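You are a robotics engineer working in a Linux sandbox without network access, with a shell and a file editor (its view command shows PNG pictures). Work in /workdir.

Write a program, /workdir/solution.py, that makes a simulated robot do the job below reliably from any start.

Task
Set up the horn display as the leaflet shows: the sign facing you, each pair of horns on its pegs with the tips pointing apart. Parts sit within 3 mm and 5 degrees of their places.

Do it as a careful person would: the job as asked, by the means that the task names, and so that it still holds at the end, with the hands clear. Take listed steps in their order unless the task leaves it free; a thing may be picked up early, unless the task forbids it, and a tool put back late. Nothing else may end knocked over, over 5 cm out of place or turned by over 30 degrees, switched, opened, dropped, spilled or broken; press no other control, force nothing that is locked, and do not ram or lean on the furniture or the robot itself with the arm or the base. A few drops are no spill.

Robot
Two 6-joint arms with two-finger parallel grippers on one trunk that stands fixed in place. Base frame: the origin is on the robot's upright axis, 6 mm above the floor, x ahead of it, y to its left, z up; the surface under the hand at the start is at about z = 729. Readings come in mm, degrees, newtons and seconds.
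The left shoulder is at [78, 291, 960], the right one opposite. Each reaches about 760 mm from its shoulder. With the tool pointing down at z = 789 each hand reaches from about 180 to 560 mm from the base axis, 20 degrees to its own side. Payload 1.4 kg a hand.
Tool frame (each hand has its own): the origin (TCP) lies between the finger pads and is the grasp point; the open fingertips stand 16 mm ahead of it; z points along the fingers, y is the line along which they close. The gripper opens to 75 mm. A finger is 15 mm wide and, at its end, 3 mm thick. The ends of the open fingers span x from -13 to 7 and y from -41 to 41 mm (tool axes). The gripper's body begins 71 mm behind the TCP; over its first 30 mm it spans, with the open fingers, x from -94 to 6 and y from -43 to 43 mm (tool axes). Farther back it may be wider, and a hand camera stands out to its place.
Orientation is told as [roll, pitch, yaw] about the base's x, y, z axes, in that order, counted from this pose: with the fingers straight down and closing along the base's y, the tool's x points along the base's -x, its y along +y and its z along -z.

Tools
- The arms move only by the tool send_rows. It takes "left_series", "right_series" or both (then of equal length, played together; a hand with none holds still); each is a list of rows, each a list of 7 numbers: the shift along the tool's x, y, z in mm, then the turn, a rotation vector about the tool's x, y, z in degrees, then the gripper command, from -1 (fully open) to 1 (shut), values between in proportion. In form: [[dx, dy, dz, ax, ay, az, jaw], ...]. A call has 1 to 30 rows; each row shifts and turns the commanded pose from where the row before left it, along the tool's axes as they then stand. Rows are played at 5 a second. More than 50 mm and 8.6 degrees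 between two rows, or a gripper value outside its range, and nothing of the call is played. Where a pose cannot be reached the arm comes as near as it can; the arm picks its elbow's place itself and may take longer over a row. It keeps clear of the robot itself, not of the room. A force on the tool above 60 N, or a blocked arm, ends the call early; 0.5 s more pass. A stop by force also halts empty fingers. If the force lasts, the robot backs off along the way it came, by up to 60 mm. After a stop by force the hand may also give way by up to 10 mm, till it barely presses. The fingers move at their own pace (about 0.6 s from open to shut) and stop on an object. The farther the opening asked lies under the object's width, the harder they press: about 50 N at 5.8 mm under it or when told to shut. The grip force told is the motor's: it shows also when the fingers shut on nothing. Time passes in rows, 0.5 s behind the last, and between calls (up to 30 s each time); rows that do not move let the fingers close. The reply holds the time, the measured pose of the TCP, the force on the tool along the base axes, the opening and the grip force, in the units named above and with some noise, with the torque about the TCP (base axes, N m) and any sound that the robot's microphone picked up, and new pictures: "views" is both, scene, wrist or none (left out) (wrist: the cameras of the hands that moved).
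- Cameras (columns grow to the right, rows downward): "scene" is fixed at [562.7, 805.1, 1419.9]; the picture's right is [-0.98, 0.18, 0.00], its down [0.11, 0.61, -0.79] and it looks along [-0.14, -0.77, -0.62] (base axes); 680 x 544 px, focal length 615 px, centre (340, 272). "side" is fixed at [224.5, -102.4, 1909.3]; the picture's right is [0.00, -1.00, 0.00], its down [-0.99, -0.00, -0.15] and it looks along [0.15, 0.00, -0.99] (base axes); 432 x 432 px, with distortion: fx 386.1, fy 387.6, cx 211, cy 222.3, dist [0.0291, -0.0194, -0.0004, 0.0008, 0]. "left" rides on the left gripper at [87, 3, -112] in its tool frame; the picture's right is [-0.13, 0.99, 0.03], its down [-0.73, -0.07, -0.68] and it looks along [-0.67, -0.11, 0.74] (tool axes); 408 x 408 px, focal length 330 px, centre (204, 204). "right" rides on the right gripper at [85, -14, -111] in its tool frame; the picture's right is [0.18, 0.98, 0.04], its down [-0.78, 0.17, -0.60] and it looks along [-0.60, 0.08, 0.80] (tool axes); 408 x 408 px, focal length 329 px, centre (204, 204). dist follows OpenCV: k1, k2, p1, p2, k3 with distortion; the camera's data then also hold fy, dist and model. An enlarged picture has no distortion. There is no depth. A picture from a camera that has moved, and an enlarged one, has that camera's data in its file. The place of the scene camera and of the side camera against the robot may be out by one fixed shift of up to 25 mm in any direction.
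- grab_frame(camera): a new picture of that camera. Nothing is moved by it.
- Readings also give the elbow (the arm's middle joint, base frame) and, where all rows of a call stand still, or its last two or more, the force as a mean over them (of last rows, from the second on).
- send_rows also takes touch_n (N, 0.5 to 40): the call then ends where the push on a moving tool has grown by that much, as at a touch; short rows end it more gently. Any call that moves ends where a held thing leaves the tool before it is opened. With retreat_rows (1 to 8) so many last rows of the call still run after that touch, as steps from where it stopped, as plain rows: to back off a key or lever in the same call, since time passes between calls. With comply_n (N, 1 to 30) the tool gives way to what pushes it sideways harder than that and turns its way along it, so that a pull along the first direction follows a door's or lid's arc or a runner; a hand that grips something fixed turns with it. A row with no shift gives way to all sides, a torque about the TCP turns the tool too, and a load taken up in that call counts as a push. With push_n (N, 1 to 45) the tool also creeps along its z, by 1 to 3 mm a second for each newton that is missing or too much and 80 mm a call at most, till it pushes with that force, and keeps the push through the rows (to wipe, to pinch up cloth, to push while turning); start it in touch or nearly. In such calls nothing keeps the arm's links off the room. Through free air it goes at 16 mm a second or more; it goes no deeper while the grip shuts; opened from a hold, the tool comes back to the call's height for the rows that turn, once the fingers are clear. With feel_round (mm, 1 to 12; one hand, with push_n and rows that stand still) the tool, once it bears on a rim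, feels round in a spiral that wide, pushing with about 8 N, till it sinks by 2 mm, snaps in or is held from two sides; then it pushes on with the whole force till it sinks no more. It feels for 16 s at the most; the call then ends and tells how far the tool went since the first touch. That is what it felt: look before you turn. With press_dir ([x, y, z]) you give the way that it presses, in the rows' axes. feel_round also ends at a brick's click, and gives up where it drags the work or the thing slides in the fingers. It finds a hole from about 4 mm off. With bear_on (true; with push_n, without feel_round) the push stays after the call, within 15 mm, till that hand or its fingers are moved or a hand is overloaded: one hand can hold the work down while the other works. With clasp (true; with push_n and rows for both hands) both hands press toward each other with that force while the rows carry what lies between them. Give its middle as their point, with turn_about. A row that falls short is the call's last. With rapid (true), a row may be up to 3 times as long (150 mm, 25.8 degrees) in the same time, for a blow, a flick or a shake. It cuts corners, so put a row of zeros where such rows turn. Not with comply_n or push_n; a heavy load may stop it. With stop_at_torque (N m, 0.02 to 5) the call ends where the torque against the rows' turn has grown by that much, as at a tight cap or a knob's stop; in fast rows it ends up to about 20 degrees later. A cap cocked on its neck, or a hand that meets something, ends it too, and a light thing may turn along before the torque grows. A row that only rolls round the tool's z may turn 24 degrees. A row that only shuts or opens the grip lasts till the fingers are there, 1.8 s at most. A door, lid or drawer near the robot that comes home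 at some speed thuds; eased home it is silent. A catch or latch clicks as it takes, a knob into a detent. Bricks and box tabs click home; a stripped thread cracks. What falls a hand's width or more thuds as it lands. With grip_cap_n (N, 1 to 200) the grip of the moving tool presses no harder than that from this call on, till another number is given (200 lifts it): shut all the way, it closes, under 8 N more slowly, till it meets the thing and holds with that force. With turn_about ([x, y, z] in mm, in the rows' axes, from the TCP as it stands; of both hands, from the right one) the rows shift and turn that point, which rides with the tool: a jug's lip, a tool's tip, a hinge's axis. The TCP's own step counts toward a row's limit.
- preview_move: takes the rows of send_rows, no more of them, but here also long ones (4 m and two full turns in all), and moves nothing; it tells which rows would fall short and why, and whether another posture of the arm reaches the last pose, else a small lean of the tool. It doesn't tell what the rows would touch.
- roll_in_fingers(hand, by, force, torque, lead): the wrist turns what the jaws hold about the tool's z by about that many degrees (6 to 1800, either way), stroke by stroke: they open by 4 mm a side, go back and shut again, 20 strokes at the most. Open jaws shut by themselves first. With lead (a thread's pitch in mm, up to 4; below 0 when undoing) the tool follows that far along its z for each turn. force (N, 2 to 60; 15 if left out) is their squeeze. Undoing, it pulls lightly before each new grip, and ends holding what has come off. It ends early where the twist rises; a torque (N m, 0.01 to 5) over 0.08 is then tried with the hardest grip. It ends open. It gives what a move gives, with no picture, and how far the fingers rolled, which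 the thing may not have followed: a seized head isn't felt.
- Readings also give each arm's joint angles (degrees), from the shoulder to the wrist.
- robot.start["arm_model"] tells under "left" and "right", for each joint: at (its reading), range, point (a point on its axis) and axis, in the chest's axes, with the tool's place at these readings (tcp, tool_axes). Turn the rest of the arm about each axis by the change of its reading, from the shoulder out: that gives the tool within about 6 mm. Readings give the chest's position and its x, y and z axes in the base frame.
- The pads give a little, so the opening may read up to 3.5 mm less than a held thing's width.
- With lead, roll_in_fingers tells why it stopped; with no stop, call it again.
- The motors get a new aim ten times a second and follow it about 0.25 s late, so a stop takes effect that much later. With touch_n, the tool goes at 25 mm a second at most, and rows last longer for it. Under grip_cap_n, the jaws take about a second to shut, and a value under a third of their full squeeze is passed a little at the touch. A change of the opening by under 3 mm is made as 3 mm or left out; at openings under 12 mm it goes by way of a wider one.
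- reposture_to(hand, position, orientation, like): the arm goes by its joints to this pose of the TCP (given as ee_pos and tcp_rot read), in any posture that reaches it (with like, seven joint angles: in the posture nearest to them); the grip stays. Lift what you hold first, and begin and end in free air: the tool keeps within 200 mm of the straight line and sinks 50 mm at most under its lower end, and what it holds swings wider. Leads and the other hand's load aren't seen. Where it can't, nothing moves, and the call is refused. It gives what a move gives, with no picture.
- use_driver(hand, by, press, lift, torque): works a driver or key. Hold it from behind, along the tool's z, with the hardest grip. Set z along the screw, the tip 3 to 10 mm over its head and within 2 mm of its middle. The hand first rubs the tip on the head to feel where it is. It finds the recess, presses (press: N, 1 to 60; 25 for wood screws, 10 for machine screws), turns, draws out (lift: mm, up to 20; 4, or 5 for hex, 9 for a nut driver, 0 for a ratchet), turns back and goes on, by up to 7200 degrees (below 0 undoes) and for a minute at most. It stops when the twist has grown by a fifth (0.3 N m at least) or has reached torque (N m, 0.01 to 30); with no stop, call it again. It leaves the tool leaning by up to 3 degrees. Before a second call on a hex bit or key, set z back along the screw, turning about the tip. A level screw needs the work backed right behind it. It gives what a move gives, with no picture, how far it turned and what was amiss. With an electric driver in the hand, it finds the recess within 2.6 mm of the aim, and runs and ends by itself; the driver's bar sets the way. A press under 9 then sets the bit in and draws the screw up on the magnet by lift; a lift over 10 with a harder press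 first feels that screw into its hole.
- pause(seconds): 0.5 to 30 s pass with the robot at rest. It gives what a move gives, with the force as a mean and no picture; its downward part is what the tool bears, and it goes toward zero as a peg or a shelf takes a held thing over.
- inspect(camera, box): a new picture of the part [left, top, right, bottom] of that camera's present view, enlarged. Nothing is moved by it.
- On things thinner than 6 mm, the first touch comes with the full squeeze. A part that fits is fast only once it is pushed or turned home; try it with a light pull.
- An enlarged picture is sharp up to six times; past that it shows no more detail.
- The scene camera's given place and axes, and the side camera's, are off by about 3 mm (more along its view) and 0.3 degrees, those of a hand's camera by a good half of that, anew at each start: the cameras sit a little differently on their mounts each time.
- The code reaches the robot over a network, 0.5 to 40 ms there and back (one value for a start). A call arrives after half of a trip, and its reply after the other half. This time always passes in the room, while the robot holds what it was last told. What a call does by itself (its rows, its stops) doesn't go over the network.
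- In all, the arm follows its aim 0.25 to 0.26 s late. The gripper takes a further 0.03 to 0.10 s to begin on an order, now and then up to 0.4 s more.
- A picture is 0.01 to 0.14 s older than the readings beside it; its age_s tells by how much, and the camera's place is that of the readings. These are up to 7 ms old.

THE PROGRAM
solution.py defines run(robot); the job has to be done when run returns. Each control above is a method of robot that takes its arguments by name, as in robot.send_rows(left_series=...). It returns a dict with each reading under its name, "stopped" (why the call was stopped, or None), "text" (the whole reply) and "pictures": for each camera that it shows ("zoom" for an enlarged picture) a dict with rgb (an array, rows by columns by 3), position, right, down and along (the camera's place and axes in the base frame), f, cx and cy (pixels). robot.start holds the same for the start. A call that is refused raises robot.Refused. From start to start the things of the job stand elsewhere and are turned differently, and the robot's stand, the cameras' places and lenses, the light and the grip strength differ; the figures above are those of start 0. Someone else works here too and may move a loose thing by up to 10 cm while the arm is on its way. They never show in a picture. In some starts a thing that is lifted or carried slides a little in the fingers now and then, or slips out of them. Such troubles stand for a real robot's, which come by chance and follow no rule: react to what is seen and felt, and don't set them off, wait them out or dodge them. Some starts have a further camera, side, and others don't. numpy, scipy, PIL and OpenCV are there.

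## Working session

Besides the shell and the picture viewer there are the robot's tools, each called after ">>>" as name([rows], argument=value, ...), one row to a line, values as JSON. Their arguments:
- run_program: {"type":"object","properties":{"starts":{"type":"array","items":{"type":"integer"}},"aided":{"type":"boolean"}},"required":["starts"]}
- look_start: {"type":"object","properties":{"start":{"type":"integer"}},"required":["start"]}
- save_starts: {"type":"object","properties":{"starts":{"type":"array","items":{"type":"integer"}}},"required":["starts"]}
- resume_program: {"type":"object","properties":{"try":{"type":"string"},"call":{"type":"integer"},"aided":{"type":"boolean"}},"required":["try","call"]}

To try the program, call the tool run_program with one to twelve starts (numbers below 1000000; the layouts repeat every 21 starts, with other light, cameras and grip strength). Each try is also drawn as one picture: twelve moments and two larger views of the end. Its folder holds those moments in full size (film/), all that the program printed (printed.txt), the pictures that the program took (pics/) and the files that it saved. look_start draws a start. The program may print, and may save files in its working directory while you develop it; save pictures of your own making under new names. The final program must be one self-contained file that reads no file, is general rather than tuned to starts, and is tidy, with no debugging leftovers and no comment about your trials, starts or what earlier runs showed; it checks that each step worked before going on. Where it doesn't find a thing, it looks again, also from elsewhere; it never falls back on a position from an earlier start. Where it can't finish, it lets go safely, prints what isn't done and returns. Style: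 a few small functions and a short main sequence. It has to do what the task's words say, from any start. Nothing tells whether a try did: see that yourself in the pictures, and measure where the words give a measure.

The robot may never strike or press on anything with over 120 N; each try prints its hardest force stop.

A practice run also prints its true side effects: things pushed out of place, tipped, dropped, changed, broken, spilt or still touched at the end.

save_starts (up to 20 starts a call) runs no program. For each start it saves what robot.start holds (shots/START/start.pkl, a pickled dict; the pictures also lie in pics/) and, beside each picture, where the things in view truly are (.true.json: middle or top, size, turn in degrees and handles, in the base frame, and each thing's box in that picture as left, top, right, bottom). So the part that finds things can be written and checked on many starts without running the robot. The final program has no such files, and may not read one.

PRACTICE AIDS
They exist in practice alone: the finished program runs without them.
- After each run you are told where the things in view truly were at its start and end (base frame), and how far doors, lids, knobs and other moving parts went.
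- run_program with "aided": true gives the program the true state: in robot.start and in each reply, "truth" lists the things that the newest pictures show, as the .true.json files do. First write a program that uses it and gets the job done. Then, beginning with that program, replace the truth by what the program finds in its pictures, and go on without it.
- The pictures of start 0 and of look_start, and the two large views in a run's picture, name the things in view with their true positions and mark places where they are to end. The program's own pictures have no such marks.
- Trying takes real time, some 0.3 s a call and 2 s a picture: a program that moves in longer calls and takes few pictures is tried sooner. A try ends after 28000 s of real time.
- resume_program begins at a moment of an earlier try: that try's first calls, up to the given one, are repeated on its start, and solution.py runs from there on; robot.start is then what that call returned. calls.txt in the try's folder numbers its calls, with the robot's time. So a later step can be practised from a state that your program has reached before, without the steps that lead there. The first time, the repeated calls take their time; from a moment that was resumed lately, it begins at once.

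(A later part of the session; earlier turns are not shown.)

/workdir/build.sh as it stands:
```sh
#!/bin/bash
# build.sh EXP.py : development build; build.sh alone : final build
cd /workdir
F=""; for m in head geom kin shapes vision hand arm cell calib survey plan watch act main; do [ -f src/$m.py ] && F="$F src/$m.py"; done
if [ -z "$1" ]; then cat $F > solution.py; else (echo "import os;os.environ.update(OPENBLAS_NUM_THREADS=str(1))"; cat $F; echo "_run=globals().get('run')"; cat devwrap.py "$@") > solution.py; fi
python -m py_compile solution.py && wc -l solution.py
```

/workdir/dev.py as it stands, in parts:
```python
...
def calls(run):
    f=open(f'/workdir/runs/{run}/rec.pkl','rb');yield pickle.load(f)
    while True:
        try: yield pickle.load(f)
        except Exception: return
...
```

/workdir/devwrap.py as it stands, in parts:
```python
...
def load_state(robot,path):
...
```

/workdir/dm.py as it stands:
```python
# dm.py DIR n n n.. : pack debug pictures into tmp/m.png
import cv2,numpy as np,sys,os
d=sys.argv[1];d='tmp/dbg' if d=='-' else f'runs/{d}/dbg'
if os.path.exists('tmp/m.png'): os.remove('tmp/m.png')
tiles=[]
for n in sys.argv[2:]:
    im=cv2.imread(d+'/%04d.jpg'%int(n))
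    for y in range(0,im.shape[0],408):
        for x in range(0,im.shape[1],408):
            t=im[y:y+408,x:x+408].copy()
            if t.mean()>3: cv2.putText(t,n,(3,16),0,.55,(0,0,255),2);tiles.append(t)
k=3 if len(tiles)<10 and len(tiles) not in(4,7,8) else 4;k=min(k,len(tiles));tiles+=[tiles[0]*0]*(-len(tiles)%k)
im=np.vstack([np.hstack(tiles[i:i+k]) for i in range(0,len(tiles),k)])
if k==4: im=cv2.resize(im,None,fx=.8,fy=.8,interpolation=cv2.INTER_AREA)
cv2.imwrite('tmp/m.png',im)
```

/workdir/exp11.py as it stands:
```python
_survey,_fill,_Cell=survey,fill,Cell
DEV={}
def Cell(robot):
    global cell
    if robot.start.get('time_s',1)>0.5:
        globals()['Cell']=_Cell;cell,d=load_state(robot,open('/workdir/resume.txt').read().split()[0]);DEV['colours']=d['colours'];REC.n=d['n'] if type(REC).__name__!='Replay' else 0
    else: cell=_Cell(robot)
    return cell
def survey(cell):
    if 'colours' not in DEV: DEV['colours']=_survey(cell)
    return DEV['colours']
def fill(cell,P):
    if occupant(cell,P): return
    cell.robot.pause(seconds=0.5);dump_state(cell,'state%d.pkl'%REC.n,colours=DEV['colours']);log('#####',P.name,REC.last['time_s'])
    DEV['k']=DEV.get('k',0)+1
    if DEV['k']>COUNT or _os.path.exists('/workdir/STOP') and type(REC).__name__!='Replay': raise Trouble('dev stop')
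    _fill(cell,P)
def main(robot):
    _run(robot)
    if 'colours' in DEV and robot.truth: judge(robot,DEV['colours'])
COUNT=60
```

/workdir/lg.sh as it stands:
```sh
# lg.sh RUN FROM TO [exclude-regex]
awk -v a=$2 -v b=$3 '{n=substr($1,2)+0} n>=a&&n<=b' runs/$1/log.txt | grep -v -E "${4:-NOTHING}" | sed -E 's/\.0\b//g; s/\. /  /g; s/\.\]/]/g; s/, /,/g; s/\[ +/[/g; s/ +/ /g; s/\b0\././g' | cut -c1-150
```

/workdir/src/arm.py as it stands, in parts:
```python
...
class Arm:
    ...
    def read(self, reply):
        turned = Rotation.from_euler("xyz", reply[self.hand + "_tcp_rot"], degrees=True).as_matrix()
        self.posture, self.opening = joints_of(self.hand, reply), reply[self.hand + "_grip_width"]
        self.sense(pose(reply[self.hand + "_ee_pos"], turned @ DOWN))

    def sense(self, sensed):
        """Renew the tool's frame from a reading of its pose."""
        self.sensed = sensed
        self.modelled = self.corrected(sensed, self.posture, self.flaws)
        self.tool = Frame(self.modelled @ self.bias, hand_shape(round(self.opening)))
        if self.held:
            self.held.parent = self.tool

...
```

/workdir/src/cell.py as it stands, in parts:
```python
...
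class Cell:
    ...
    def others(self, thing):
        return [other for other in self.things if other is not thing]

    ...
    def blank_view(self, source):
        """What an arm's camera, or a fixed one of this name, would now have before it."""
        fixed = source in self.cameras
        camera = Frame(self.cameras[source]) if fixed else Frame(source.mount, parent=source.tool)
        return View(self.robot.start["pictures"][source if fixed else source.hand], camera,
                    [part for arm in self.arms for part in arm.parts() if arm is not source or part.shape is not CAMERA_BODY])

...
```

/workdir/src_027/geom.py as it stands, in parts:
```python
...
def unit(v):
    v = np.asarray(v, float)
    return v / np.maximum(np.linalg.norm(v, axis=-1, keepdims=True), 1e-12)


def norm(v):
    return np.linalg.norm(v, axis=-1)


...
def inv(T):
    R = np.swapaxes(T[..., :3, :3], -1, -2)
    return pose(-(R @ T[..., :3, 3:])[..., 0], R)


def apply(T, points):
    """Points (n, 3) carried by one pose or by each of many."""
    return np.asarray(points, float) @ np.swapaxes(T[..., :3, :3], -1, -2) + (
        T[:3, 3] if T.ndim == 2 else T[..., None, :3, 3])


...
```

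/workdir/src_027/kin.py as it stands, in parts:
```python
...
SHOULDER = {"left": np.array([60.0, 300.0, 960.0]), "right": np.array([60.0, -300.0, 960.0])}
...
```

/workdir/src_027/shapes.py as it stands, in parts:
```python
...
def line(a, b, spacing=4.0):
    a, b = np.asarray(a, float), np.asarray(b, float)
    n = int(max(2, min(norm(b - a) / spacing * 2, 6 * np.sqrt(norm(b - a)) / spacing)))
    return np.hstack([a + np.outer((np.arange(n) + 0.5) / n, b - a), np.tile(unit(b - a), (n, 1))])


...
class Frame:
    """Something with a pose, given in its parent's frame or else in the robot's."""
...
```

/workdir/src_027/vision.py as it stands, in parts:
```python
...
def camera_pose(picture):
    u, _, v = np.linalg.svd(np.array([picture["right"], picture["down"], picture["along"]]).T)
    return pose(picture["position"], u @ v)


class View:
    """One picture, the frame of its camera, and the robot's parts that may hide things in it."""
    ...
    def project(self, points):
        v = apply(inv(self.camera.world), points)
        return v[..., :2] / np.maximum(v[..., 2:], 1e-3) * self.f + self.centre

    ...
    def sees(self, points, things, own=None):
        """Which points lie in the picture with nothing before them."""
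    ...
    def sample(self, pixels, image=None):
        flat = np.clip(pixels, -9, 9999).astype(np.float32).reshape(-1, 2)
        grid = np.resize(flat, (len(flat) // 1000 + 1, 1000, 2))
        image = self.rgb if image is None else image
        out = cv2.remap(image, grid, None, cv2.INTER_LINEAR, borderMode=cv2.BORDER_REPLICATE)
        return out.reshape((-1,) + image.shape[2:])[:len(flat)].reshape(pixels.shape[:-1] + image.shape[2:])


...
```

```bash
cd /workdir; bash lg.sh 027_start63 474 512 "settle" | cut -c1-130; bash lg.sh 027_start63 632 872 "ease|settle|meas|set in|drawn| off "| cut -c1-130; ls runs/027_start63/dbg | awk '{n=substr($1,1,4)+0} n>474&&n<515' | tr '\n' ' '
```

```text
[474] ##### sign 510.4
[474] == mount 12.82 right sign [0 -75.6 35.3] [-0 1 -9.9] [0 -14 0]
[483] meas sign [1.68] [[.88,245]] seat [0 0 -.1 -0 -0 -0 ] piv [3.1 -.7 .6]
[484] ease [-1.9 -1 -14.2] push [.5 -.6 -.5] [1,2,.5]
[485] ease [-3.7 -2 -28.3] push [1.2 -.4 .9] [.9,.6,-.1]
[489] meas sign [1.62] [[.86,170]] seat [0 0 -.1 -0 0 -0 ] piv [.3 .1 .5]
[490] ease [-.7 -1.2 -11.7] push [.7 .8 0 ] [.6,.4,.8]
[491] ease [-1.3 -2.4 -23.4] push [.3 1.3 -.7] [-.4,-.2,.4]
[494] grip 18.9 6.01 [-.9 -.9 .9 -.2 .2 -.1] F[.4,.4,.6] g18.9/46 lag[1.9 1.5 -.8]
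[494] TROUBLE the fingers missed the sign
[502] follow_base .57 [-.1 -1.8 -1.7 .2 .3 .2] .76
[512] meas sign [1.63,1.56] [[.85,443]] seat [.1 -.2 .1 -0 -0 -.1] piv [.5 1.3 1.1]
[512] == mount 13.83 right sign [0 -75.6 35.3] [-0 1 -9.9] [0 -14 0]
[632] == mount 16.32 right sign [0 11.3 51.8] [-0 3.1 -9.5] [0 -16 0]
[649] grip 5.5 6.01 [0 -.7 .2 .4 -.1 0 ] F[1.7,1.3,2.3] g5.5/50 lag[-.1 -.5 -.4]
[665] sight 2 156
[685] PLUNGED 0 [-.4 -2.4 32.8 -.4 -2.4 33.2] rim 33.63 push [4.4 .2 4.9] drift [.5 .3] F[1.9,.2,0] g5.5/50 lag[3.3 -1.9 1.6]
[702] PLUNGED 1 [-3.2 1.5 34.6 -3.7 1.6 35.2] rim 33.63 push [2.6 1.6 6.8] drift [.5 .3] F[.7,.7,3.1] g5.5/50 lag[1.8 -1.5 4 ]
[717] PLUNGED 2 [-2.2 -.7 34.7 -2.5 -.6 35.2] rim 33.63 push [3.4 -.7 5.9] drift [.5 .3] F[-2,-.8,2.4] g5.5/50 lag[3.6 -2.4 3.3]
[733] PLUNGED 3 [0 .9 32.6 -.2 .9 33.6] rim 33.63 push [5.2 .2 4.3] drift [.5 .3] F[3.3,.7,.2] g5.5/50 lag[5.3 -3.4 3.2]
[749] PLUNGED 4 [.2 -.5 31.4 -0 -.5 32.2] rim 33.63 push [5.1 -.1 3.4] drift [.5 .3] F[0,-.7,-1.8] g5.5/50 lag[4.1 -3.3 1.7]
[764] PLUNGED 5 [-0 .2 32.2 .2 .2 31.9] rim 33.63 push [4.8 -.1 3.8] drift [.5 .3] F[1.8,.6,0] g5.5/50 lag[3.5 -4.2 3.5]
[779] PLUNGED 6 [-1.8 1.5 34.7 -1.8 1.5 35.2] rim 33.63 push [3.5 .2 6.1] drift [.5 .3] F[-.1,0,1.9] g5.5/50 lag[3 -4 3.9]
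[780] TROUBLE the sign did not go into its joints
[787] follow_base .65 [-.1 -.7 -1.2 .4 -.1 .2] .77
[787] == mount 15.94 right sign [.1 8.7 49.3] [0 3.1 -9.5] [0 -16 0]
[795] sight 2 160
[815] PLUNGED 0 [-.9 .6 34.7 -.3 .5 33.8] rim 33.63 push [4.8 .4 6.4] drift [.5 .3] F[-1.4,.6,2.9] g5.5/50 lag[4.5 -4.8 6.8]
[831] PLUNGED 1 [.5 .4 31 .4 .5 31.4] rim 33.63 push [5.7 1 2.6] drift [.5 .3] F[4.1,.3,1.5] g5.5/50 lag[5.7 -3.6 3.8]
[833] righted [1.6 -4.7 30.9 .1 -14.5 .2] F[-.8,-.3,0] g5.5/50 lag[2.1 -3 3.7]
[843] AUDIT .78 [.3 -6.4 9.6 .1 -0 0 ]
[843] == nudge .9 right sign [-7.7 -162.5 28.9] [9.7 .7 -2.5] [0 0 0]
[861] nudge -6.5 24.5 F[-.3,0,1] g24.6/0 lag[1.4 -3.5 1.8]
[862] nudged [.6 22.9 -7.7] F[-.8,-.4,.9] g24.4/0 lag[1.6 -5.1 1.6]
[871] AUDIT .84 [.3 .9 -.3 .1 -0 .1]
[872] ##### left black horn 854.8
[872] == set down 4.41 left horn black [-3 .4 24.8] [5.2 -.6 -8.5] [0 0 0]
0483.jpg 0489.jpg 0512.jpg 
```

```bash
cd /workdir; python dm.py 027_start63 489; grep -n "anew" src/*.py | cut -c1-120
```

```text
src/act.py:198:    """Work the held thing into its joints, measuring anew each time it stays on their rim or is held up.
src/act.py:204:            keep_in_sight(cell, arm, target, anew=True)
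src/calib.py:93:    """Measure every known thing anew in every sighting, and adjust to that."""
src/plan.py:213:    """The cheapest way to set the thing down in one of the stances and take it anew."""
src/survey.py:182:    """Find a loose thing anew near where it was, or else forget it."""
src/watch.py:32:def keep_in_sight(cell, arm, target, anew=False):
src/watch.py:33:    """Turn the idle hand's camera on the held thing's joints, anew or unless two cameras can relate it 
src/watch.py:38:    log('  sight', witnesses, own.sees(edges, cell.things).sum(), anew)
src/watch.py:39:    if anew or witnesses + (own.sees(edges, cell.things).sum() > 20) < 2:
src/watch.py:41:        face(cell, idle, np.vstack(zones), 300 if arm.held.kind == "horn" else 380, [own, *fixed] + [idl
```

View /workdir/tmp/m.png

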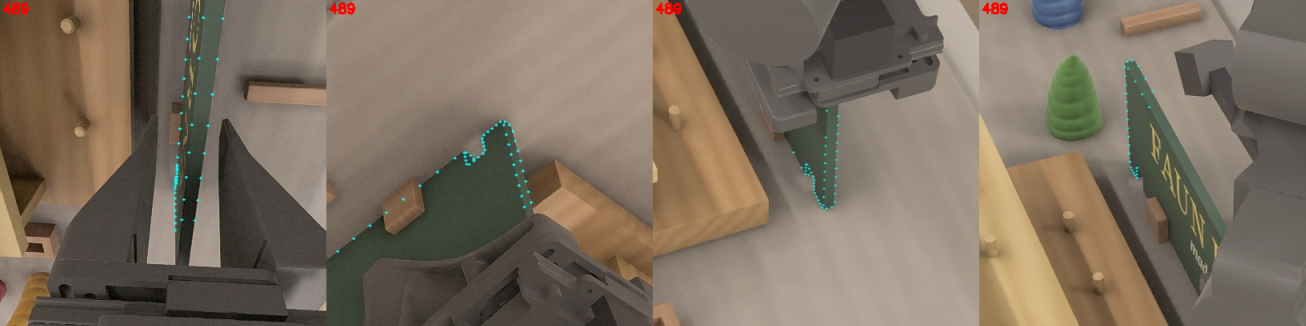

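```bash
cd /workdir; cat > tmp/a.py <<'E'
from looks import *
rows=[]
for run in ['027_start63','027_start64','027_start69','027_start83','027_start91','027_start98']:
  it=calls(run);last=next(it)
  class Rb: start=last
  S=sorted(int(re.findall(r'state(\d+)',f)[0]) for f in glob.glob(f'/workdir/runs/{run}/state*.pkl'))
  cell,d=load_state(Rb,f'/workdir/runs/{run}/state{S[0]}.pkl');sign=[t for t in cell.things if t.kind=='sign'][0]
  best=(0,None)
  ys,zs=np.meshgrid(np.arange(-150,150,.5),np.arange(45,-5,-.5))
  for n,(name,k,r) in enumerate(it):
    if n>S[0]: break
    if 'left_ee_pos' in r: last=r
    if name=='inspect' and k['camera'] in SHOULDER:
        for a in cell.arms: a.read(last)
        a=cell.arms[k['camera']=='right'];p=r['pictures']['zoom'];p=dict(p,rgb=cv2.imdecode(p['rgb'],1));a.sense(camera_pose(p)@inv(a.told_mount));b=cell.blank_view(a);v=View(p,Frame(b.camera.world),b.screens)
        c=unit(v.eye-sign.middle)@sign.T[:3,0]
        P=apply(sign.T,np.c_[np.full(ys.size,np.sign(c)*9.6),ys.ravel(),zs.ravel()])
        m=v.sees(P[::97],cell.others(sign)).mean()**2*abs(c)*v.f/norm(v.eye-sign.middle)
        if m>best[0]: best=(m,v.sample(v.project(P)).reshape(*ys.shape,3))
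  im=np.ascontiguousarray((255*(best[1][...,::-1]/255)**.6).astype('u1'))
  for y in (-100,-80,80,100): cv2.line(im,(300+2*y,0),(300+2*y,25),(0,255,255))
  for z in (0,20): cv2.line(im,(250,90-2*z),(350,90-2*z),(0,255,255))
  rows.append(im)
cv2.imwrite('tmp/m.png',np.hstack([np.vstack(rows[:3]),np.vstack(rows[3:])]))
E
python - < tmp/a.py
```

```text
(no output)
```

View /workdir/tmp/m.png

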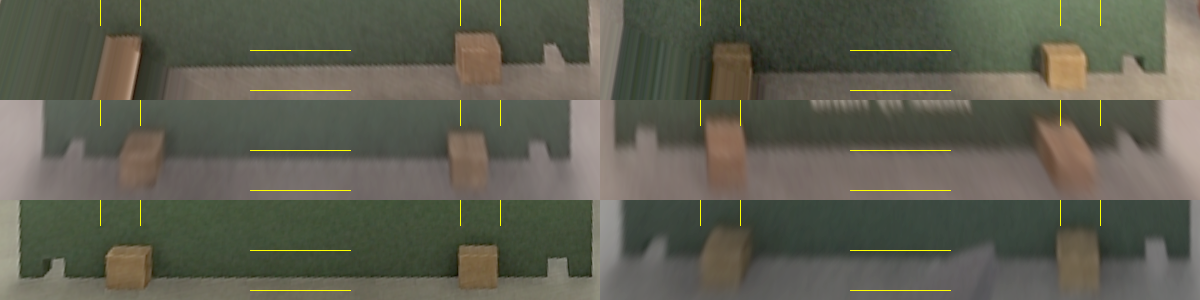

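```bash
cd /workdir; bash build.sh exp11.py; rm -f STOP; rm -rf src_028; cp -r src src_028; df -h . | tail -1; du -sh runs; cat runs/027_start63/printed.txt | tail -5
```

```text
2514 solution.py
/dev/vda        252G   24G   58G  29% /
22G	runs
At the right gold horn: test drop.
At the right gold horn: test drop.
The display is set up.
TRUE 0/0 0/0 2/0 2/0 1/0 1/-1 2/0 1/-1 1/-2 1/-1 1/2 2/-1 2/-1 1/-1 59/-179 1/0 1/1
calls 2489 real 3776 cpu 389 MB 372
```

>>> run_program(starts=[105,106,108,110,111,113,115,116,118,119,124,125])

```text
start 105: the program ran to its end; ended at 1939 s after 1647 calls; force stops 0; side effects: none; picture: runs/028_start105/film.png
truly, at the start (base frame, mm): stepped side middle [581.0, 57.0, 823.0], turned 83.0 degrees; peg shelf middle [382.0, 53.0, 759.0], turned -97.0 degrees; stepped side middle [529.0, -338.0, 823.0], turned 83.0 degrees; peg shelf middle [338.0, -283.0, 759.0], turned 83.0 degrees; stall sign middle [418.0, -123.0, 778.0], turned 83.0 degrees; black stall horn middle [613.0, 270.0, 774.0], turned 154.0 degrees; black stall horn middle [479.0, 203.0, 774.0], turned -156.0 degrees; red stall horn middle [625.0, 124.0, 774.0], turned -162.0 degrees; red stall horn middle [467.0, -536.0, 774.0], turned -13.0 degrees; gold stall horn middle [510.0, 375.0, 741.0], turned -173.0 degrees; gold stall horn middle [571.0, 123.0, 774.0], turned -146.0 degrees; green stall horn middle [532.0, -513.0, 774.0], turned 92.0 degrees; green stall horn middle [415.0, -316.0, 774.0], turned -17.0 degrees; white stall horn middle [358.0, -515.0, 774.0], turned 61.0 degrees; white stall horn middle [661.0, -548.0, 745.0], turned -97.0 degrees; blue stall horn middle [678.0, 232.0, 774.0], turned 124.0 degrees
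truly, at the end (base frame, mm): stepped side middle [590.0, -12.0, 827.0], turned -97.0 degrees; peg shelf middle [530.0, -137.0, 807.0], turned -97.0 degrees; stepped side middle [556.0, -273.0, 827.0], turned -97.0 degrees; peg shelf middle [585.0, -145.0, 851.0], turned 83.0 degrees; stall sign middle [627.0, -149.0, 913.0], turned -97.0 degrees; black stall horn middle [589.0, -113.0, 884.0], turned 174.0 degrees; black stall horn middle [597.0, -54.0, 884.0], turned -8.0 degrees; red stall horn middle [581.0, -177.0, 884.0], turned -9.0 degrees; red stall horn middle [573.0, -235.0, 884.0], turned 172.0 degrees; gold stall horn middle [535.0, -105.0, 839.0], turned 175.0 degrees; gold stall horn middle [543.0, -46.0, 839.0], turned -8.0 degrees; green stall horn middle [519.0, -227.0, 839.0], turned 172.0 degrees; green stall horn middle [527.0, -169.0, 839.0], turned -7.0 degrees; white stall horn middle [486.0, -39.0, 794.0], turned -6.0 degrees; white stall horn middle [479.0, -98.0, 794.0], turned 172.0 degrees; blue stall horn middle [471.0, -162.0, 794.0], turned -9.0 degrees
At the right red horn: something is in the way of the right hand.
At the left gold horn: the fingers missed the horn.
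The display is set up.
calls 1647 real 2783 cpu 304 MB 370

start 106: the program ran to its end; ended at 1925 s after 1621 calls; force stops 0; side effects: none; picture: runs/028_start106/film.png
truly, at the start (base frame, mm): stepped side middle [600.0, 113.0, 818.0], turned 88.0 degrees; peg shelf middle [378.0, 122.0, 759.0], turned 99.0 degrees; stepped side middle [560.0, -238.0, 818.0], turned 86.0 degrees; peg shelf middle [380.0, -199.0, 759.0], turned -94.0 degrees; stall sign middle [444.0, -45.0, 777.0], turned 86.0 degrees; black stall horn middle [674.0, 352.0, 763.0], turned -151.0 degrees; black stall horn middle [580.0, 283.0, 773.0], turned -138.0 degrees; red stall horn middle [583.0, -442.0, 773.0], turned -134.0 degrees; red stall horn middle [639.0, 270.0, 773.0], turned 68.0 degrees; gold stall horn middle [472.0, 253.0, 773.0], turned 83.0 degrees; gold stall horn middle [448.0, -476.0, 763.0], turned -5.0 degrees; green stall horn middle [471.0, -327.0, 773.0], turned 74.0 degrees; green stall horn middle [610.0, 366.0, 763.0], turned -103.0 degrees; white stall horn middle [556.0, -382.0, 773.0], turned -72.0 degrees; white stall horn middle [349.0, -403.0, 773.0], turned -119.0 degrees; blue stall horn middle [504.0, -453.0, 763.0], turned -53.0 degrees
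truly, at the end (base frame, mm): stepped side middle [597.0, 67.0, 823.0], turned -94.0 degrees; peg shelf middle [549.0, -52.0, 803.0], turned 86.0 degrees; stepped side middle [581.0, -176.0, 823.0], turned -94.0 degrees; peg shelf middle [600.0, -55.0, 845.0], turned -94.0 degrees; stall sign middle [639.0, -58.0, 902.0], turned -94.0 degrees; black stall horn middle [602.0, -25.0, 875.0], turned 176.0 degrees; black stall horn middle [606.0, 30.0, 875.0], turned -5.0 degrees; red stall horn middle [594.0, -140.0, 875.0], turned 175.0 degrees; red stall horn middle [599.0, -84.0, 875.0], turned -4.0 degrees; gold stall horn middle [551.0, -22.0, 833.0], turned 176.0 degrees; gold stall horn middle [555.0, 33.0, 833.0], turned -5.0 degrees; green stall horn middle [544.0, -136.0, 833.0], turned 179.0 degrees; green stall horn middle [548.0, -81.0, 833.0], turned -6.0 degrees; white stall horn middle [503.0, 36.0, 792.0], turned -7.0 degrees; white stall horn middle [499.0, -19.0, 792.0], turned 177.0 degrees; blue stall horn middle [496.0, -78.0, 792.0], turned -2.0 degrees
The display is set up.
calls 1621 real 2682 cpu 297 MB 219

start 108: the program ran to its end; ended at 1629 s after 1387 calls; force stops 0; side effects: none; picture: runs/028_start108/film.png
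truly, at the start (base frame, mm): stepped side middle [490.0, 98.0, 829.0], turned 90.0 degrees; peg shelf middle [295.0, 69.0, 767.0], turned 82.0 degrees; stepped side middle [428.0, -291.0, 829.0], turned 79.0 degrees; peg shelf middle [250.0, -257.0, 767.0], turned 82.0 degrees; stall sign middle [346.0, -84.0, 785.0], turned 82.0 degrees; black stall horn middle [365.0, 106.0, 782.0], turned 81.0 degrees; black stall horn middle [533.0, 178.0, 782.0], turned -60.0 degrees; red stall horn middle [340.0, -502.0, 782.0], turned -104.0 degrees; red stall horn middle [564.0, 297.0, 771.0], turned -143.0 degrees; gold stall horn middle [506.0, -415.0, 782.0], turned -141.0 degrees; gold stall horn middle [476.0, -488.0, 782.0], turned -73.0 degrees; green stall horn middle [317.0, -355.0, 782.0], turned -92.0 degrees; green stall horn middle [383.0, -341.0, 782.0], turned -107.0 degrees; white stall horn middle [486.0, 248.0, 782.0], turned 173.0 degrees; white stall horn middle [440.0, 185.0, 782.0], turned 173.0 degrees; blue stall horn middle [272.0, -564.0, 750.0], turned -60.0 degrees
truly, at the end (base frame, mm): stepped side middle [496.0, 5.0, 834.0], turned -98.0 degrees; peg shelf middle [437.0, -116.0, 814.0], turned 82.0 degrees; stepped side middle [462.0, -249.0, 834.0], turned -98.0 degrees; peg shelf middle [491.0, -123.0, 857.0], turned 82.0 degrees; stall sign middle [531.0, -128.0, 917.0], turned -98.0 degrees; black stall horn middle [503.0, -35.0, 889.0], turned -7.0 degrees; black stall horn middle [494.0, -93.0, 889.0], turned 171.0 degrees; red stall horn middle [479.0, -211.0, 889.0], turned 173.0 degrees; red stall horn middle [487.0, -154.0, 889.0], turned -7.0 degrees; gold stall horn middle [441.0, -85.0, 845.0], turned 172.0 degrees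; gold stall horn middle [450.0, -27.0, 845.0], turned -9.0 degrees; green stall horn middle [425.0, -204.0, 845.0], turned 172.0 degrees; green stall horn middle [433.0, -146.0, 845.0], turned -10.0 degrees; white stall horn middle [389.0, -79.0, 801.0], turned 173.0 degrees; white stall horn middle [396.0, -21.0, 801.0], turned -9.0 degrees; blue stall horn middle [380.0, -140.0, 801.0], turned -7.0 degrees
At the right black horn: the horn is not where it should be.
At the right blue horn: there is no room for the arm.
The display is set up.
calls 1387 real 2294 cpu 265 MB 371

start 110: the program ran to its end; ended at 1448 s after 1244 calls; force stops 0; side effects: none; picture: runs/028_start110/film.png
truly, at the start (base frame, mm): stepped side middle [508.0, -9.0, 823.0], turned 80.0 degrees; peg shelf middle [318.0, -4.0, 762.0], turned 80.0 degrees; stepped side middle [420.0, -408.0, 823.0], turned 88.0 degrees; peg shelf middle [260.0, -323.0, 762.0], turned 80.0 degrees; stall sign middle [344.0, -173.0, 780.0], turned 80.0 degrees; black stall horn middle [374.0, 170.0, 777.0], turned 18.0 degrees; black stall horn middle [445.0, -621.0, 767.0], turned -34.0 degrees; red stall horn middle [494.0, -542.0, 777.0], turned 59.0 degrees; red stall horn middle [212.0, -528.0, 777.0], turned 130.0 degrees; blue stall horn middle [365.0, -577.0, 777.0], turned -16.0 degrees; blue stall horn middle [398.0, 37.0, 777.0], turned -26.0 degrees; green stall horn middle [317.0, -345.0, 777.0], turned -164.0 degrees; green stall horn middle [594.0, 270.0, 745.0], turned -178.0 degrees; white stall horn middle [519.0, 179.0, 777.0], turned 169.0 degrees; white stall horn middle [430.0, 190.0, 777.0], turned 84.0 degrees; gold stall horn middle [305.0,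 -447.0, 777.0], turned -88.0 degrees
truly, at the end (base frame, mm): stepped side middle [468.0, -324.0, 828.0], turned -100.0 degrees; peg shelf middle [450.0, -193.0, 808.0], turned 80.0 degrees; stepped side middle [514.0, -76.0, 828.0], turned -100.0 degrees; peg shelf middle [503.0, -202.0, 851.0], turned -100.0 degrees; stall sign middle [543.0, -210.0, 910.0], turned -100.0 degrees; black stall horn middle [519.0, -116.0, 882.0], turned -12.0 degrees; black stall horn middle [509.0, -172.0, 882.0], turned 171.0 degrees; red stall horn middle [498.0, -232.0, 882.0], turned -11.0 degrees; red stall horn middle [487.0, -288.0, 882.0], turned 169.0 degrees; blue stall horn middle [467.0, -107.0, 839.0], turned -13.0 degrees; blue stall horn middle [456.0, -163.0, 839.0], turned 169.0 degrees; green stall horn middle [435.0, -279.0, 839.0], turned 170.0 degrees; green stall horn middle [445.0, -223.0, 839.0], turned -11.0 degrees; white stall horn middle [404.0, -154.0, 796.0], turned 170.0 degrees; white stall horn middle [414.0, -97.0, 796.0], turned -11.0 degrees; gold stall horn middle [382.0, -269.0, 796.0], turned 167.0 degrees
The display is set up.
calls 1244 real 2185 cpu 274 MB 369

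start 111: the program ran to its end; ended at 2254 s after 1935 calls; force stops 0; side effects: none; picture: runs/028_start111/film.png
truly, at the start (base frame, mm): stepped side middle [601.0, 68.0, 833.0], turned 80.0 degrees; peg shelf middle [389.0, 65.0, 771.0], turned 78.0 degrees; stepped side middle [534.0, -316.0, 833.0], turned 80.0 degrees; peg shelf middle [342.0, -243.0, 771.0], turned 80.0 degrees; stall sign middle [434.0, -101.0, 789.0], turned 80.0 degrees; black stall horn middle [551.0, 213.0, 786.0], turned -56.0 degrees; black stall horn middle [516.0, -509.0, 786.0], turned 65.0 degrees; blue stall horn middle [469.0, -370.0, 786.0], turned 157.0 degrees; blue stall horn middle [637.0, 231.0, 786.0], turned -144.0 degrees; red stall horn middle [667.0, 118.0, 786.0], turned -174.0 degrees; red stall horn middle [705.0, 255.0, 786.0], turned 152.0 degrees; green stall horn middle [323.0, -456.0, 786.0], turned 135.0 degrees; green stall horn middle [454.0, 402.0, 753.0], turned -89.0 degrees; white stall horn middle [578.0, -431.0, 786.0], turned -152.0 degrees; white stall horn middle [393.0, -328.0, 786.0], turned 39.0 degrees; gold stall horn middle [441.0, 273.0, 786.0], turned 14.0 degrees
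truly, at the end (base frame, mm): stepped side middle [607.0, 0.0, 838.0], turned -100.0 degrees; peg shelf middle [543.0, -120.0, 817.0], turned 80.0 degrees; stepped side middle [562.0, -254.0, 838.0], turned -100.0 degrees; peg shelf middle [597.0, -130.0, 861.0], turned -100.0 degrees; stall sign middle [637.0, -135.0, 922.0], turned -100.0 degrees; black stall horn middle [613.0, -41.0, 893.0], turned -9.0 degrees; black stall horn middle [603.0, -98.0, 893.0], turned 173.0 degrees; blue stall horn middle [582.0, -218.0, 893.0], turned 171.0 degrees; blue stall horn middle [592.0, -160.0, 893.0], turned -9.0 degrees; red stall horn middle [559.0, -32.0, 849.0], turned -10.0 degrees; red stall horn middle [548.0, -90.0, 849.0], turned 170.0 degrees; green stall horn middle [528.0, -209.0, 849.0], turned 170.0 degrees; green stall horn middle [538.0, -152.0, 849.0], turned -12.0 degrees; white stall horn middle [496.0, -79.0, 805.0], turned 174.0 degrees; white stall horn middle [505.0, -21.0, 805.0], turned -12.0 degrees; gold stall horn middle [485.0, -141.0, 805.0], turned -9.0 degrees
At the left green horn: the horn has slid in the fingers.
At the left green horn: the horn is not where it should be.
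At the left green horn: the horn is not where it should be.
At the left green horn: the horn has slid in the fingers.
At the left green horn: the horn is not where it should be.
At the left green horn: the horn is not where it should be.
At the left green horn: the horn has slid in the fingers.
At the left green horn: the horn is not where it should be.
At the left green horn: the horn is not where it should be.
At the left gold horn: the left arm was stopped (stopped in row 16 (left hand): the held thing left the tool; the commanded pose is now the measured one).
The display is set up.
calls 1935 real 3191 cpu 404 MB 372

start 113: the program ran to its end; ended at 2452 s after 1777 calls; force stops 0; side effects: none; picture: runs/028_start113/film.png
truly, at the start (base frame, mm): stepped side middle [478.0, -38.0, 827.0], turned 78.0 degrees; peg shelf middle [287.0, -26.0, 765.0], turned 78.0 degrees; stepped side middle [395.0, -414.0, 827.0], turned 78.0 degrees; peg shelf middle [216.0, -345.0, 765.0], turned 78.0 degrees; stall sign middle [306.0, -197.0, 784.0], turned 78.0 degrees; black stall horn middle [443.0, 98.0, 780.0], turned -88.0 degrees; black stall horn middle [401.0, -657.0, 770.0], turned 103.0 degrees; gold stall horn middle [334.0, 308.0, 748.0], turned -120.0 degrees; gold stall horn middle [228.0, -568.0, 780.0], turned -57.0 degrees; red stall horn middle [584.0, 134.0, 780.0], turned -173.0 degrees; red stall horn middle [546.0, 57.0, 780.0], turned -157.0 degrees; green stall horn middle [167.0, -520.0, 780.0], turned -137.0 degrees; green stall horn middle [440.0, 278.0, 748.0], turned -99.0 degrees; white stall horn middle [395.0, -574.0, 780.0], turned 26.0 degrees; white stall horn middle [396.0, -451.0, 780.0], turned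 -140.0 degrees; blue stall horn middle [341.0, -646.0, 770.0], turned 156.0 degrees
truly, at the end (base frame, mm): stepped side middle [426.0, -354.0, 832.0], turned -102.0 degrees; peg shelf middle [412.0, -221.0, 811.0], turned 77.0 degrees; stepped side middle [481.0, -106.0, 832.0], turned -102.0 degrees; peg shelf middle [465.0, -233.0, 855.0], turned -102.0 degrees; stall sign middle [272.0, -184.0, 764.0], turned 78.0 degrees; black stall horn middle [443.0, 98.0, 780.0], turned -88.0 degrees; black stall horn middle [401.0, -657.0, 770.0], turned 103.0 degrees; gold stall horn middle [334.0, 308.0, 748.0], turned -120.0 degrees; gold stall horn middle [228.0, -568.0, 780.0], turned -57.0 degrees; red stall horn middle [584.0, 134.0, 780.0], turned -173.0 degrees; red stall horn middle [546.0, 57.0, 780.0], turned -157.0 degrees; green stall horn middle [167.0, -520.0, 780.0], turned -137.0 degrees; green stall horn middle [440.0, 278.0, 748.0], turned -99.0 degrees; white stall horn middle [395.0, -574.0, 780.0], turned 26.0 degrees; white stall horn middle [396.0, -451.0, 780.0], turned -140.0 degrees; blue stall horn middle [341.0, -646.0, 770.0], turned 156.0 degrees
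At the sign: the right arm was stopped (stopped in row 3 (right hand): the held thing left the tool; the commanded pose is now the measured one).
At the sign: the sign is not where it should be.
At the sign: the sign is not where it should be.
Not found: 1 of the sign parts.
At the sign: the sign is not where it should be.
Not found: 1 of the sign parts.
Not found: 1 of the sign parts.
Not done: sign, left black horn, right gold horn, right black horn, left gold horn, left red horn, right green horn, right red horn, left green horn, left white horn, right blue horn, right white horn, left blue horn.
calls 1777 real 2487 cpu 306 MB 341

start 115: the program ran to its end; ended at 758 s after 775 calls; force stops 0; side effects: none; picture: runs/028_start115/film.png
truly, at the start (base frame, mm): stepped side middle [561.0, 257.0, 837.0], turned 101.0 degrees; peg shelf middle [364.0, 213.0, 773.0], turned 99.0 degrees; stepped side middle [635.0, -133.0, 837.0], turned 101.0 degrees; peg shelf middle [438.0, -140.0, 773.0], turned 101.0 degrees; stall sign middle [463.0, 37.0, 792.0], turned 101.0 degrees; black stall horn middle [307.0, 416.0, 789.0], turned 100.0 degrees; black stall horn middle [475.0, -328.0, 789.0], turned -125.0 degrees; gold stall horn middle [736.0, -295.0, 789.0], turned -48.0 degrees; gold stall horn middle [679.0, -330.0, 789.0], turned 69.0 degrees; blue stall horn middle [441.0, 369.0, 789.0], turned 63.0 degrees; blue stall horn middle [604.0, 449.0, 789.0], turned 106.0 degrees; green stall horn middle [658.0, 331.0, 778.0], turned 28.0 degrees; green stall horn middle [436.0, 290.0, 789.0], turned -15.0 degrees; white stall horn middle [551.0, -359.0, 789.0], turned 126.0 degrees; white stall horn middle [421.0, 426.0, 789.0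], turned 171.0 degrees; red stall horn middle [531.0, -183.0, 789.0], turned 26.0 degrees
truly, at the end (base frame, mm): stepped side middle [640.0, -63.0, 842.0], turned -79.0 degrees; peg shelf middle [574.0, 57.0, 821.0], turned 101.0 degrees; stepped side middle [591.0, 194.0, 842.0], turned -79.0 degrees; peg shelf middle [628.0, 68.0, 866.0], turned 101.0 degrees; stall sign middle [668.0, 82.0, 937.0], turned -79.0 degrees; black stall horn middle [307.0, 416.0, 789.0], turned 100.0 degrees; black stall horn middle [475.0, -328.0, 789.0], turned -125.0 degrees; gold stall horn middle [736.0, -295.0, 789.0], turned -48.0 degrees; gold stall horn middle [679.0, -330.0, 789.0], turned 69.0 degrees; blue stall horn middle [441.0, 369.0, 789.0], turned 63.0 degrees; blue stall horn middle [604.0, 449.0, 789.0], turned 106.0 degrees; green stall horn middle [658.0, 331.0, 778.0], turned 28.0 degrees; green stall horn middle [436.0, 290.0, 789.0], turned -15.0 degrees; white stall horn middle [551.0, -359.0, 789.0], turned 126.0 degrees; white stall horn middle [421.0, 426.0, 789.0], turned 171.0 degrees; red stall horn middle [531.0, -183.0, 789.0], turned 26.0 degrees
At the sign: the sign has slid in the fingers.
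Not done: sign, left black horn, right gold horn, right black horn, left gold horn, left blue horn, right green horn, right blue horn, left green horn, left white horn, right red horn, right white horn, left red horn.
calls 775 real 1244 cpu 166 MB 232

start 116: the program ran to its end; ended at 1616 s after 1417 calls; force stops 0; side effects: none; picture: runs/028_start116/film.png
truly, at the start (base frame, mm): stepped side middle [554.0, 44.0, 830.0], turned 80.0 degrees; peg shelf middle [361.0, 50.0, 768.0], turned 81.0 degrees; stepped side middle [485.0, -339.0, 830.0], turned 80.0 degrees; peg shelf middle [287.0, -283.0, 768.0], turned 83.0 degrees; stall sign middle [387.0, -123.0, 786.0], turned 80.0 degrees; black stall horn middle [504.0, -538.0, 783.0], turned -171.0 degrees; black stall horn middle [512.0, 200.0, 783.0], turned -85.0 degrees; red stall horn middle [547.0, -439.0, 783.0], turned 166.0 degrees; red stall horn middle [352.0, -316.0, 783.0], turned 160.0 degrees; blue stall horn middle [592.0, 222.0, 783.0], turned -44.0 degrees; blue stall horn middle [636.0, 105.0, 783.0], turned -18.0 degrees; green stall horn middle [755.0, 176.0, 750.0], turned 75.0 degrees; green stall horn middle [602.0, 278.0, 772.0], turned -52.0 degrees; white stall horn middle [426.0, -566.0, 772.0], turned 179.0 degrees; white stall horn middle [338.0, -397.0, 783.0], turned 10.0 degrees; gold stall horn middle [424.0, 226.0, 783.0], turned -53.0 degrees
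truly, at the end (base frame, mm): stepped side middle [560.0, -24.0, 835.0], turned -100.0 degrees; peg shelf middle [496.0, -142.0, 815.0], turned 80.0 degrees; stepped side middle [514.0, -277.0, 835.0], turned -100.0 degrees; peg shelf middle [549.0, -153.0, 858.0], turned 80.0 degrees; stall sign middle [590.0, -159.0, 919.0], turned -101.0 degrees; black stall horn middle [555.0, -122.0, 890.0], turned 169.0 degrees; black stall horn middle [566.0, -65.0, 890.0], turned -10.0 degrees; red stall horn middle [533.0, -241.0, 890.0], turned 169.0 degrees; red stall horn middle [544.0, -183.0, 890.0], turned -11.0 degrees; blue stall horn middle [512.0, -54.0, 846.0], turned -11.0 degrees; blue stall horn middle [502.0, -112.0, 846.0], turned 173.0 degrees; green stall horn middle [491.0, -173.0, 846.0], turned -11.0 degrees; green stall horn middle [481.0, -231.0, 846.0], turned 172.0 degrees; white stall horn middle [448.0, -103.0, 802.0], turned 168.0 degrees; white stall horn middle [459.0, -45.0, 802.0], turned -11.0 degrees; gold stall horn middle [427.0, -222.0, 802.0], turned 171.0 degrees
At the left green horn: something is in the way of the left hand.
The display is set up.
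calls 1417 real 2338 cpu 282 MB 363

start 118: the program ran to its end; ended at 1933 s after 1631 calls; force stops 0; side effects: none; picture: runs/028_start118/film.png
truly, at the start (base frame, mm): stepped side middle [480.0, 92.0, 826.0], turned 87.0 degrees; peg shelf middle [296.0, 73.0, 767.0], turned 87.0 degrees; stepped side middle [463.0, -279.0, 826.0], turned 87.0 degrees; peg shelf middle [294.0, -240.0, 767.0], turned 88.0 degrees; stall sign middle [343.0, -88.0, 784.0], turned 87.0 degrees; black stall horn middle [533.0, 332.0, 771.0], turned -126.0 degrees; black stall horn middle [484.0, 218.0, 781.0], turned -133.0 degrees; blue stall horn middle [376.0, 130.0, 781.0], turned -91.0 degrees; blue stall horn middle [378.0, -369.0, 781.0], turned 48.0 degrees; red stall horn middle [435.0, -449.0, 781.0], turned -175.0 degrees; red stall horn middle [442.0, -323.0, 781.0], turned -178.0 degrees; green stall horn middle [318.0, 378.0, 750.0], turned 39.0 degrees; green stall horn middle [569.0, 183.0, 781.0], turned 103.0 degrees; white stall horn middle [282.0, -493.0, 771.0], turned -78.0 degrees; white stall horn middle [513.0, -556.0, 750.0], turned -139.0 degrees; gold stall horn middle [368.0, 376.0, 750.0], turned -120.0 degrees
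truly, at the end (base frame, mm): stepped side middle [494.0, 29.0, 831.0], turned -93.0 degrees; peg shelf middle [449.0, -92.0, 811.0], turned 87.0 degrees; stepped side middle [482.0, -216.0, 831.0], turned -93.0 degrees; peg shelf middle [500.0, -95.0, 853.0], turned 87.0 degrees; stall sign middle [540.0, -96.0, 911.0], turned -93.0 degrees; black stall horn middle [501.0, -65.0, 883.0], turned 176.0 degrees; black stall horn middle [504.0, -9.0, 883.0], turned -4.0 degrees; blue stall horn middle [496.0, -180.0, 883.0], turned 177.0 degrees; blue stall horn middle [499.0, -124.0, 883.0], turned -4.0 degrees; red stall horn middle [453.0, -6.0, 841.0], turned -3.0 degrees; red stall horn middle [450.0, -62.0, 841.0], turned 177.0 degrees; green stall horn middle [445.0, -177.0, 841.0], turned 178.0 degrees; green stall horn middle [448.0, -121.0, 841.0], turned -3.0 degrees; white stall horn middle [398.0, -60.0, 800.0], turned 179.0 degrees; white stall horn middle [401.0, -4.0, 800.0], turned -4.0 degrees; gold stall horn middle [395.0, -120.0, 800.0], turned -1.0 degrees
At the left white horn: the horn is not where it should be.
At the right gold horn: the horn is not where it should be.
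The display is set up.
calls 1631 real 2643 cpu 355 MB 364

start 119: the program ran to its end; ended at 41 s after 32 calls; force stops 0; side effects: none; picture: runs/028_start119/film.png
truly, at the start (base frame, mm): stepped side middle [550.0, 170.0, 823.0], turned 90.0 degrees; peg shelf middle [345.0, 155.0, 759.0], turned 93.0 degrees; stepped side middle [568.0, -199.0, 823.0], turned 92.0 degrees; peg shelf middle [357.0, -168.0, 759.0], turned 98.0 degrees; stall sign middle [422.0, -5.0, 778.0], turned 92.0 degrees; black stall horn middle [744.0, 386.0, 741.0], turned -11.0 degrees; black stall horn middle [346.0, 374.0, 774.0], turned -41.0 degrees; gold stall horn middle [387.0, -385.0, 774.0], turned -87.0 degrees; gold stall horn middle [497.0, -407.0, 774.0], turned 64.0 degrees; red stall horn middle [561.0, 253.0, 774.0], turned 171.0 degrees; red stall horn middle [484.0, 390.0, 774.0], turned 72.0 degrees; green stall horn middle [521.0, -361.0, 774.0], turned -140.0 degrees; green stall horn middle [588.0, -313.0, 774.0], turned 134.0 degrees; white stall horn middle [612.0, 361.0, 774.0], turned -75.0 degrees; white stall horn middle [452.0, -238.0, 774.0], turned 84.0 degrees; blue stall horn middle [758.0, -422.0, 741.0], turned 5.0 degrees
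truly, at the end (base frame, mm): stepped side middle [550.0, 170.0, 823.0], turned 90.0 degrees; peg shelf middle [345.0, 155.0, 759.0], turned 93.0 degrees; stepped side middle [568.0, -199.0, 823.0], turned 92.0 degrees; peg shelf middle [357.0, -168.0, 759.0], turned 98.0 degrees; stall sign middle [422.0, -5.0, 778.0], turned 92.0 degrees; black stall horn middle [744.0, 386.0, 741.0], turned -11.0 degrees; black stall horn middle [346.0, 374.0, 774.0], turned -41.0 degrees; gold stall horn middle [387.0, -385.0, 774.0], turned -87.0 degrees; gold stall horn middle [497.0, -407.0, 774.0], turned 64.0 degrees; red stall horn middle [561.0, 253.0, 774.0], turned 171.0 degrees; red stall horn middle [484.0, 390.0, 774.0], turned 72.0 degrees; green stall horn middle [521.0, -361.0, 774.0], turned -140.0 degrees; green stall horn middle [588.0, -313.0, 774.0], turned 134.0 degrees; white stall horn middle [612.0, 361.0, 774.0], turned -75.0 degrees; white stall horn middle [452.0, -238.0, 774.0], turned 84.0 degrees; blue stall horn middle [758.0, -422.0, 741.0], turned 5.0 degrees
Giving up: the left hand's camera could not make out the base.
Not done: the whole display.
calls 32 real 34 cpu 3 MB 146

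start 124: the program ran to its end; ended at 1685 s after 1471 calls; force stops 0; side effects: none; picture: runs/028_start124/film.png
truly, at the start (base frame, mm): stepped side middle [544.0, 156.0, 827.0], turned 89.0 degrees; peg shelf middle [355.0, 129.0, 765.0], turned 89.0 degrees; stepped side middle [540.0, -229.0, 827.0], turned 89.0 degrees; peg shelf middle [333.0, -189.0, 765.0], turned 88.0 degrees; stall sign middle [409.0, -35.0, 783.0], turned 89.0 degrees; black stall horn middle [620.0, 314.0, 780.0], turned -176.0 degrees; black stall horn middle [461.0, -429.0, 780.0], turned -15.0 degrees; blue stall horn middle [460.0, 205.0, 780.0], turned -37.0 degrees; blue stall horn middle [414.0, 401.0, 769.0], turned -27.0 degrees; red stall horn middle [383.0, -460.0, 769.0], turned 42.0 degrees; red stall horn middle [528.0, 283.0, 780.0], turned -17.0 degrees; green stall horn middle [589.0, 201.0, 780.0], turned 102.0 degrees; green stall horn middle [496.0, -308.0, 780.0], turned 63.0 degrees; white stall horn middle [435.0, -305.0, 780.0], turned 45.0 degrees; white stall horn middle [619.0, -436.0, 780.0], turned 159.0 degrees; gold stall horn middle [548.0, 358.0, 780.0], turned 165.0 degrees
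truly, at the end (base frame, mm): stepped side middle [558.0, -163.0, 831.0], turned -91.0 degrees; peg shelf middle [571.0, -36.0, 854.0], turned 89.0 degrees; stepped side middle [561.0, 91.0, 831.0], turned -91.0 degrees; peg shelf middle [517.0, -35.0, 811.0], turned 89.0 degrees; stall sign middle [612.0, -37.0, 914.0], turned -91.0 degrees; black stall horn middle [571.0, -5.0, 886.0], turned -179.0 degrees; black stall horn middle [572.0, 53.0, 886.0], turned 1.0 degrees; blue stall horn middle [571.0, -124.0, 886.0], turned 179.0 degrees; blue stall horn middle [571.0, -66.0, 886.0], turned -2.0 degrees; red stall horn middle [517.0, -4.0, 842.0], turned 178.0 degrees; red stall horn middle [518.0, 54.0, 842.0], turned 2.0 degrees; green stall horn middle [516.0, -124.0, 842.0], turned 179.0 degrees; green stall horn middle [517.0, -65.0, 842.0], turned 0.0 degrees; white stall horn middle [465.0, 53.0, 799.0], turned -1.0 degrees; white stall horn middle [465.0, -4.0, 799.0], turned -180.0 degrees; gold stall horn middle [464.0, -66.0, 799.0], turned -1.0 degrees
At the left green horn: the right arm was stopped (stopped in row 4 (right hand): the held thing left the tool; the commanded pose is now the measured one).
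At the left green horn: the horn has slid in the fingers.
The display is set up.
calls 1471 real 2465 cpu 259 MB 232

start 125: the program ran to its end; ended at 1499 s after 1324 calls; force stops 0; side effects: none; picture: runs/028_start125/film.png
truly, at the start (base frame, mm): stepped side middle [541.0, 181.0, 812.0], turned 85.0 degrees; peg shelf middle [363.0, 161.0, 753.0], turned 81.0 degrees; stepped side middle [550.0, -168.0, 813.0], turned -89.0 degrees; peg shelf middle [352.0, -150.0, 753.0], turned 89.0 degrees; stall sign middle [418.0, 17.0, 771.0], turned 91.0 degrees; black stall horn middle [503.0, -310.0, 767.0], turned 129.0 degrees; black stall horn middle [663.0, -316.0, 757.0], turned 137.0 degrees; gold stall horn middle [509.0, 359.0, 767.0], turned -42.0 degrees; gold stall horn middle [574.0, -263.0, 767.0], turned -151.0 degrees; red stall horn middle [437.0, -176.0, 767.0], turned -36.0 degrees; red stall horn middle [564.0, 434.0, 757.0], turned 95.0 degrees; green stall horn middle [375.0, 368.0, 767.0], turned -7.0 degrees; green stall horn middle [658.0, 292.0, 757.0], turned -125.0 degrees; white stall horn middle [379.0, -353.0, 767.0], turned -61.0 degrees; white stall horn middle [500.0, -409.0, 757.0], turned -178.0 degrees; blue stall horn middle [587.0, 253.0, 767.0], turned 127.0 degrees
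truly, at the end (base frame, mm): stepped side middle [562.0, 141.0, 817.0], turned -89.0 degrees; peg shelf middle [575.0, 18.0, 839.0], turned 91.0 degrees; stepped side middle [565.0, -104.0, 817.0], turned -89.0 degrees; peg shelf middle [523.0, 18.0, 797.0], turned 91.0 degrees; stall sign middle [615.0, 18.0, 897.0], turned -89.0 degrees; black stall horn middle [574.0, 48.0, 870.0], turned -179.0 degrees; black stall horn middle [574.0, 103.0, 870.0], turned -1.0 degrees; gold stall horn middle [576.0, -11.0, 870.0], turned -1.0 degrees; gold stall horn middle [576.0, -68.0, 870.0], turned -179.0 degrees; red stall horn middle [521.0, 104.0, 828.0], turned 1.0 degrees; red stall horn middle [522.0, 48.0, 828.0], turned -179.0 degrees; green stall horn middle [524.0, -12.0, 828.0], turned 1.0 degrees; green stall horn middle [524.0, -67.0, 828.0], turned -178.0 degrees; white stall horn middle [471.0, 103.0, 786.0], turned 0.0 degrees; white stall horn middle [471.0, 47.0, 786.0], turned 180.0 degrees; blue stall horn middle [473.0, -68.0, 786.0], turned 180.0 degrees
At the left blue horn: the left arm was stopped (stopped in row 25 (left hand): the held thing left the tool; the commanded pose is now the measured one).
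The display is set up.
calls 1324 real 2118 cpu 257 MB 220
```

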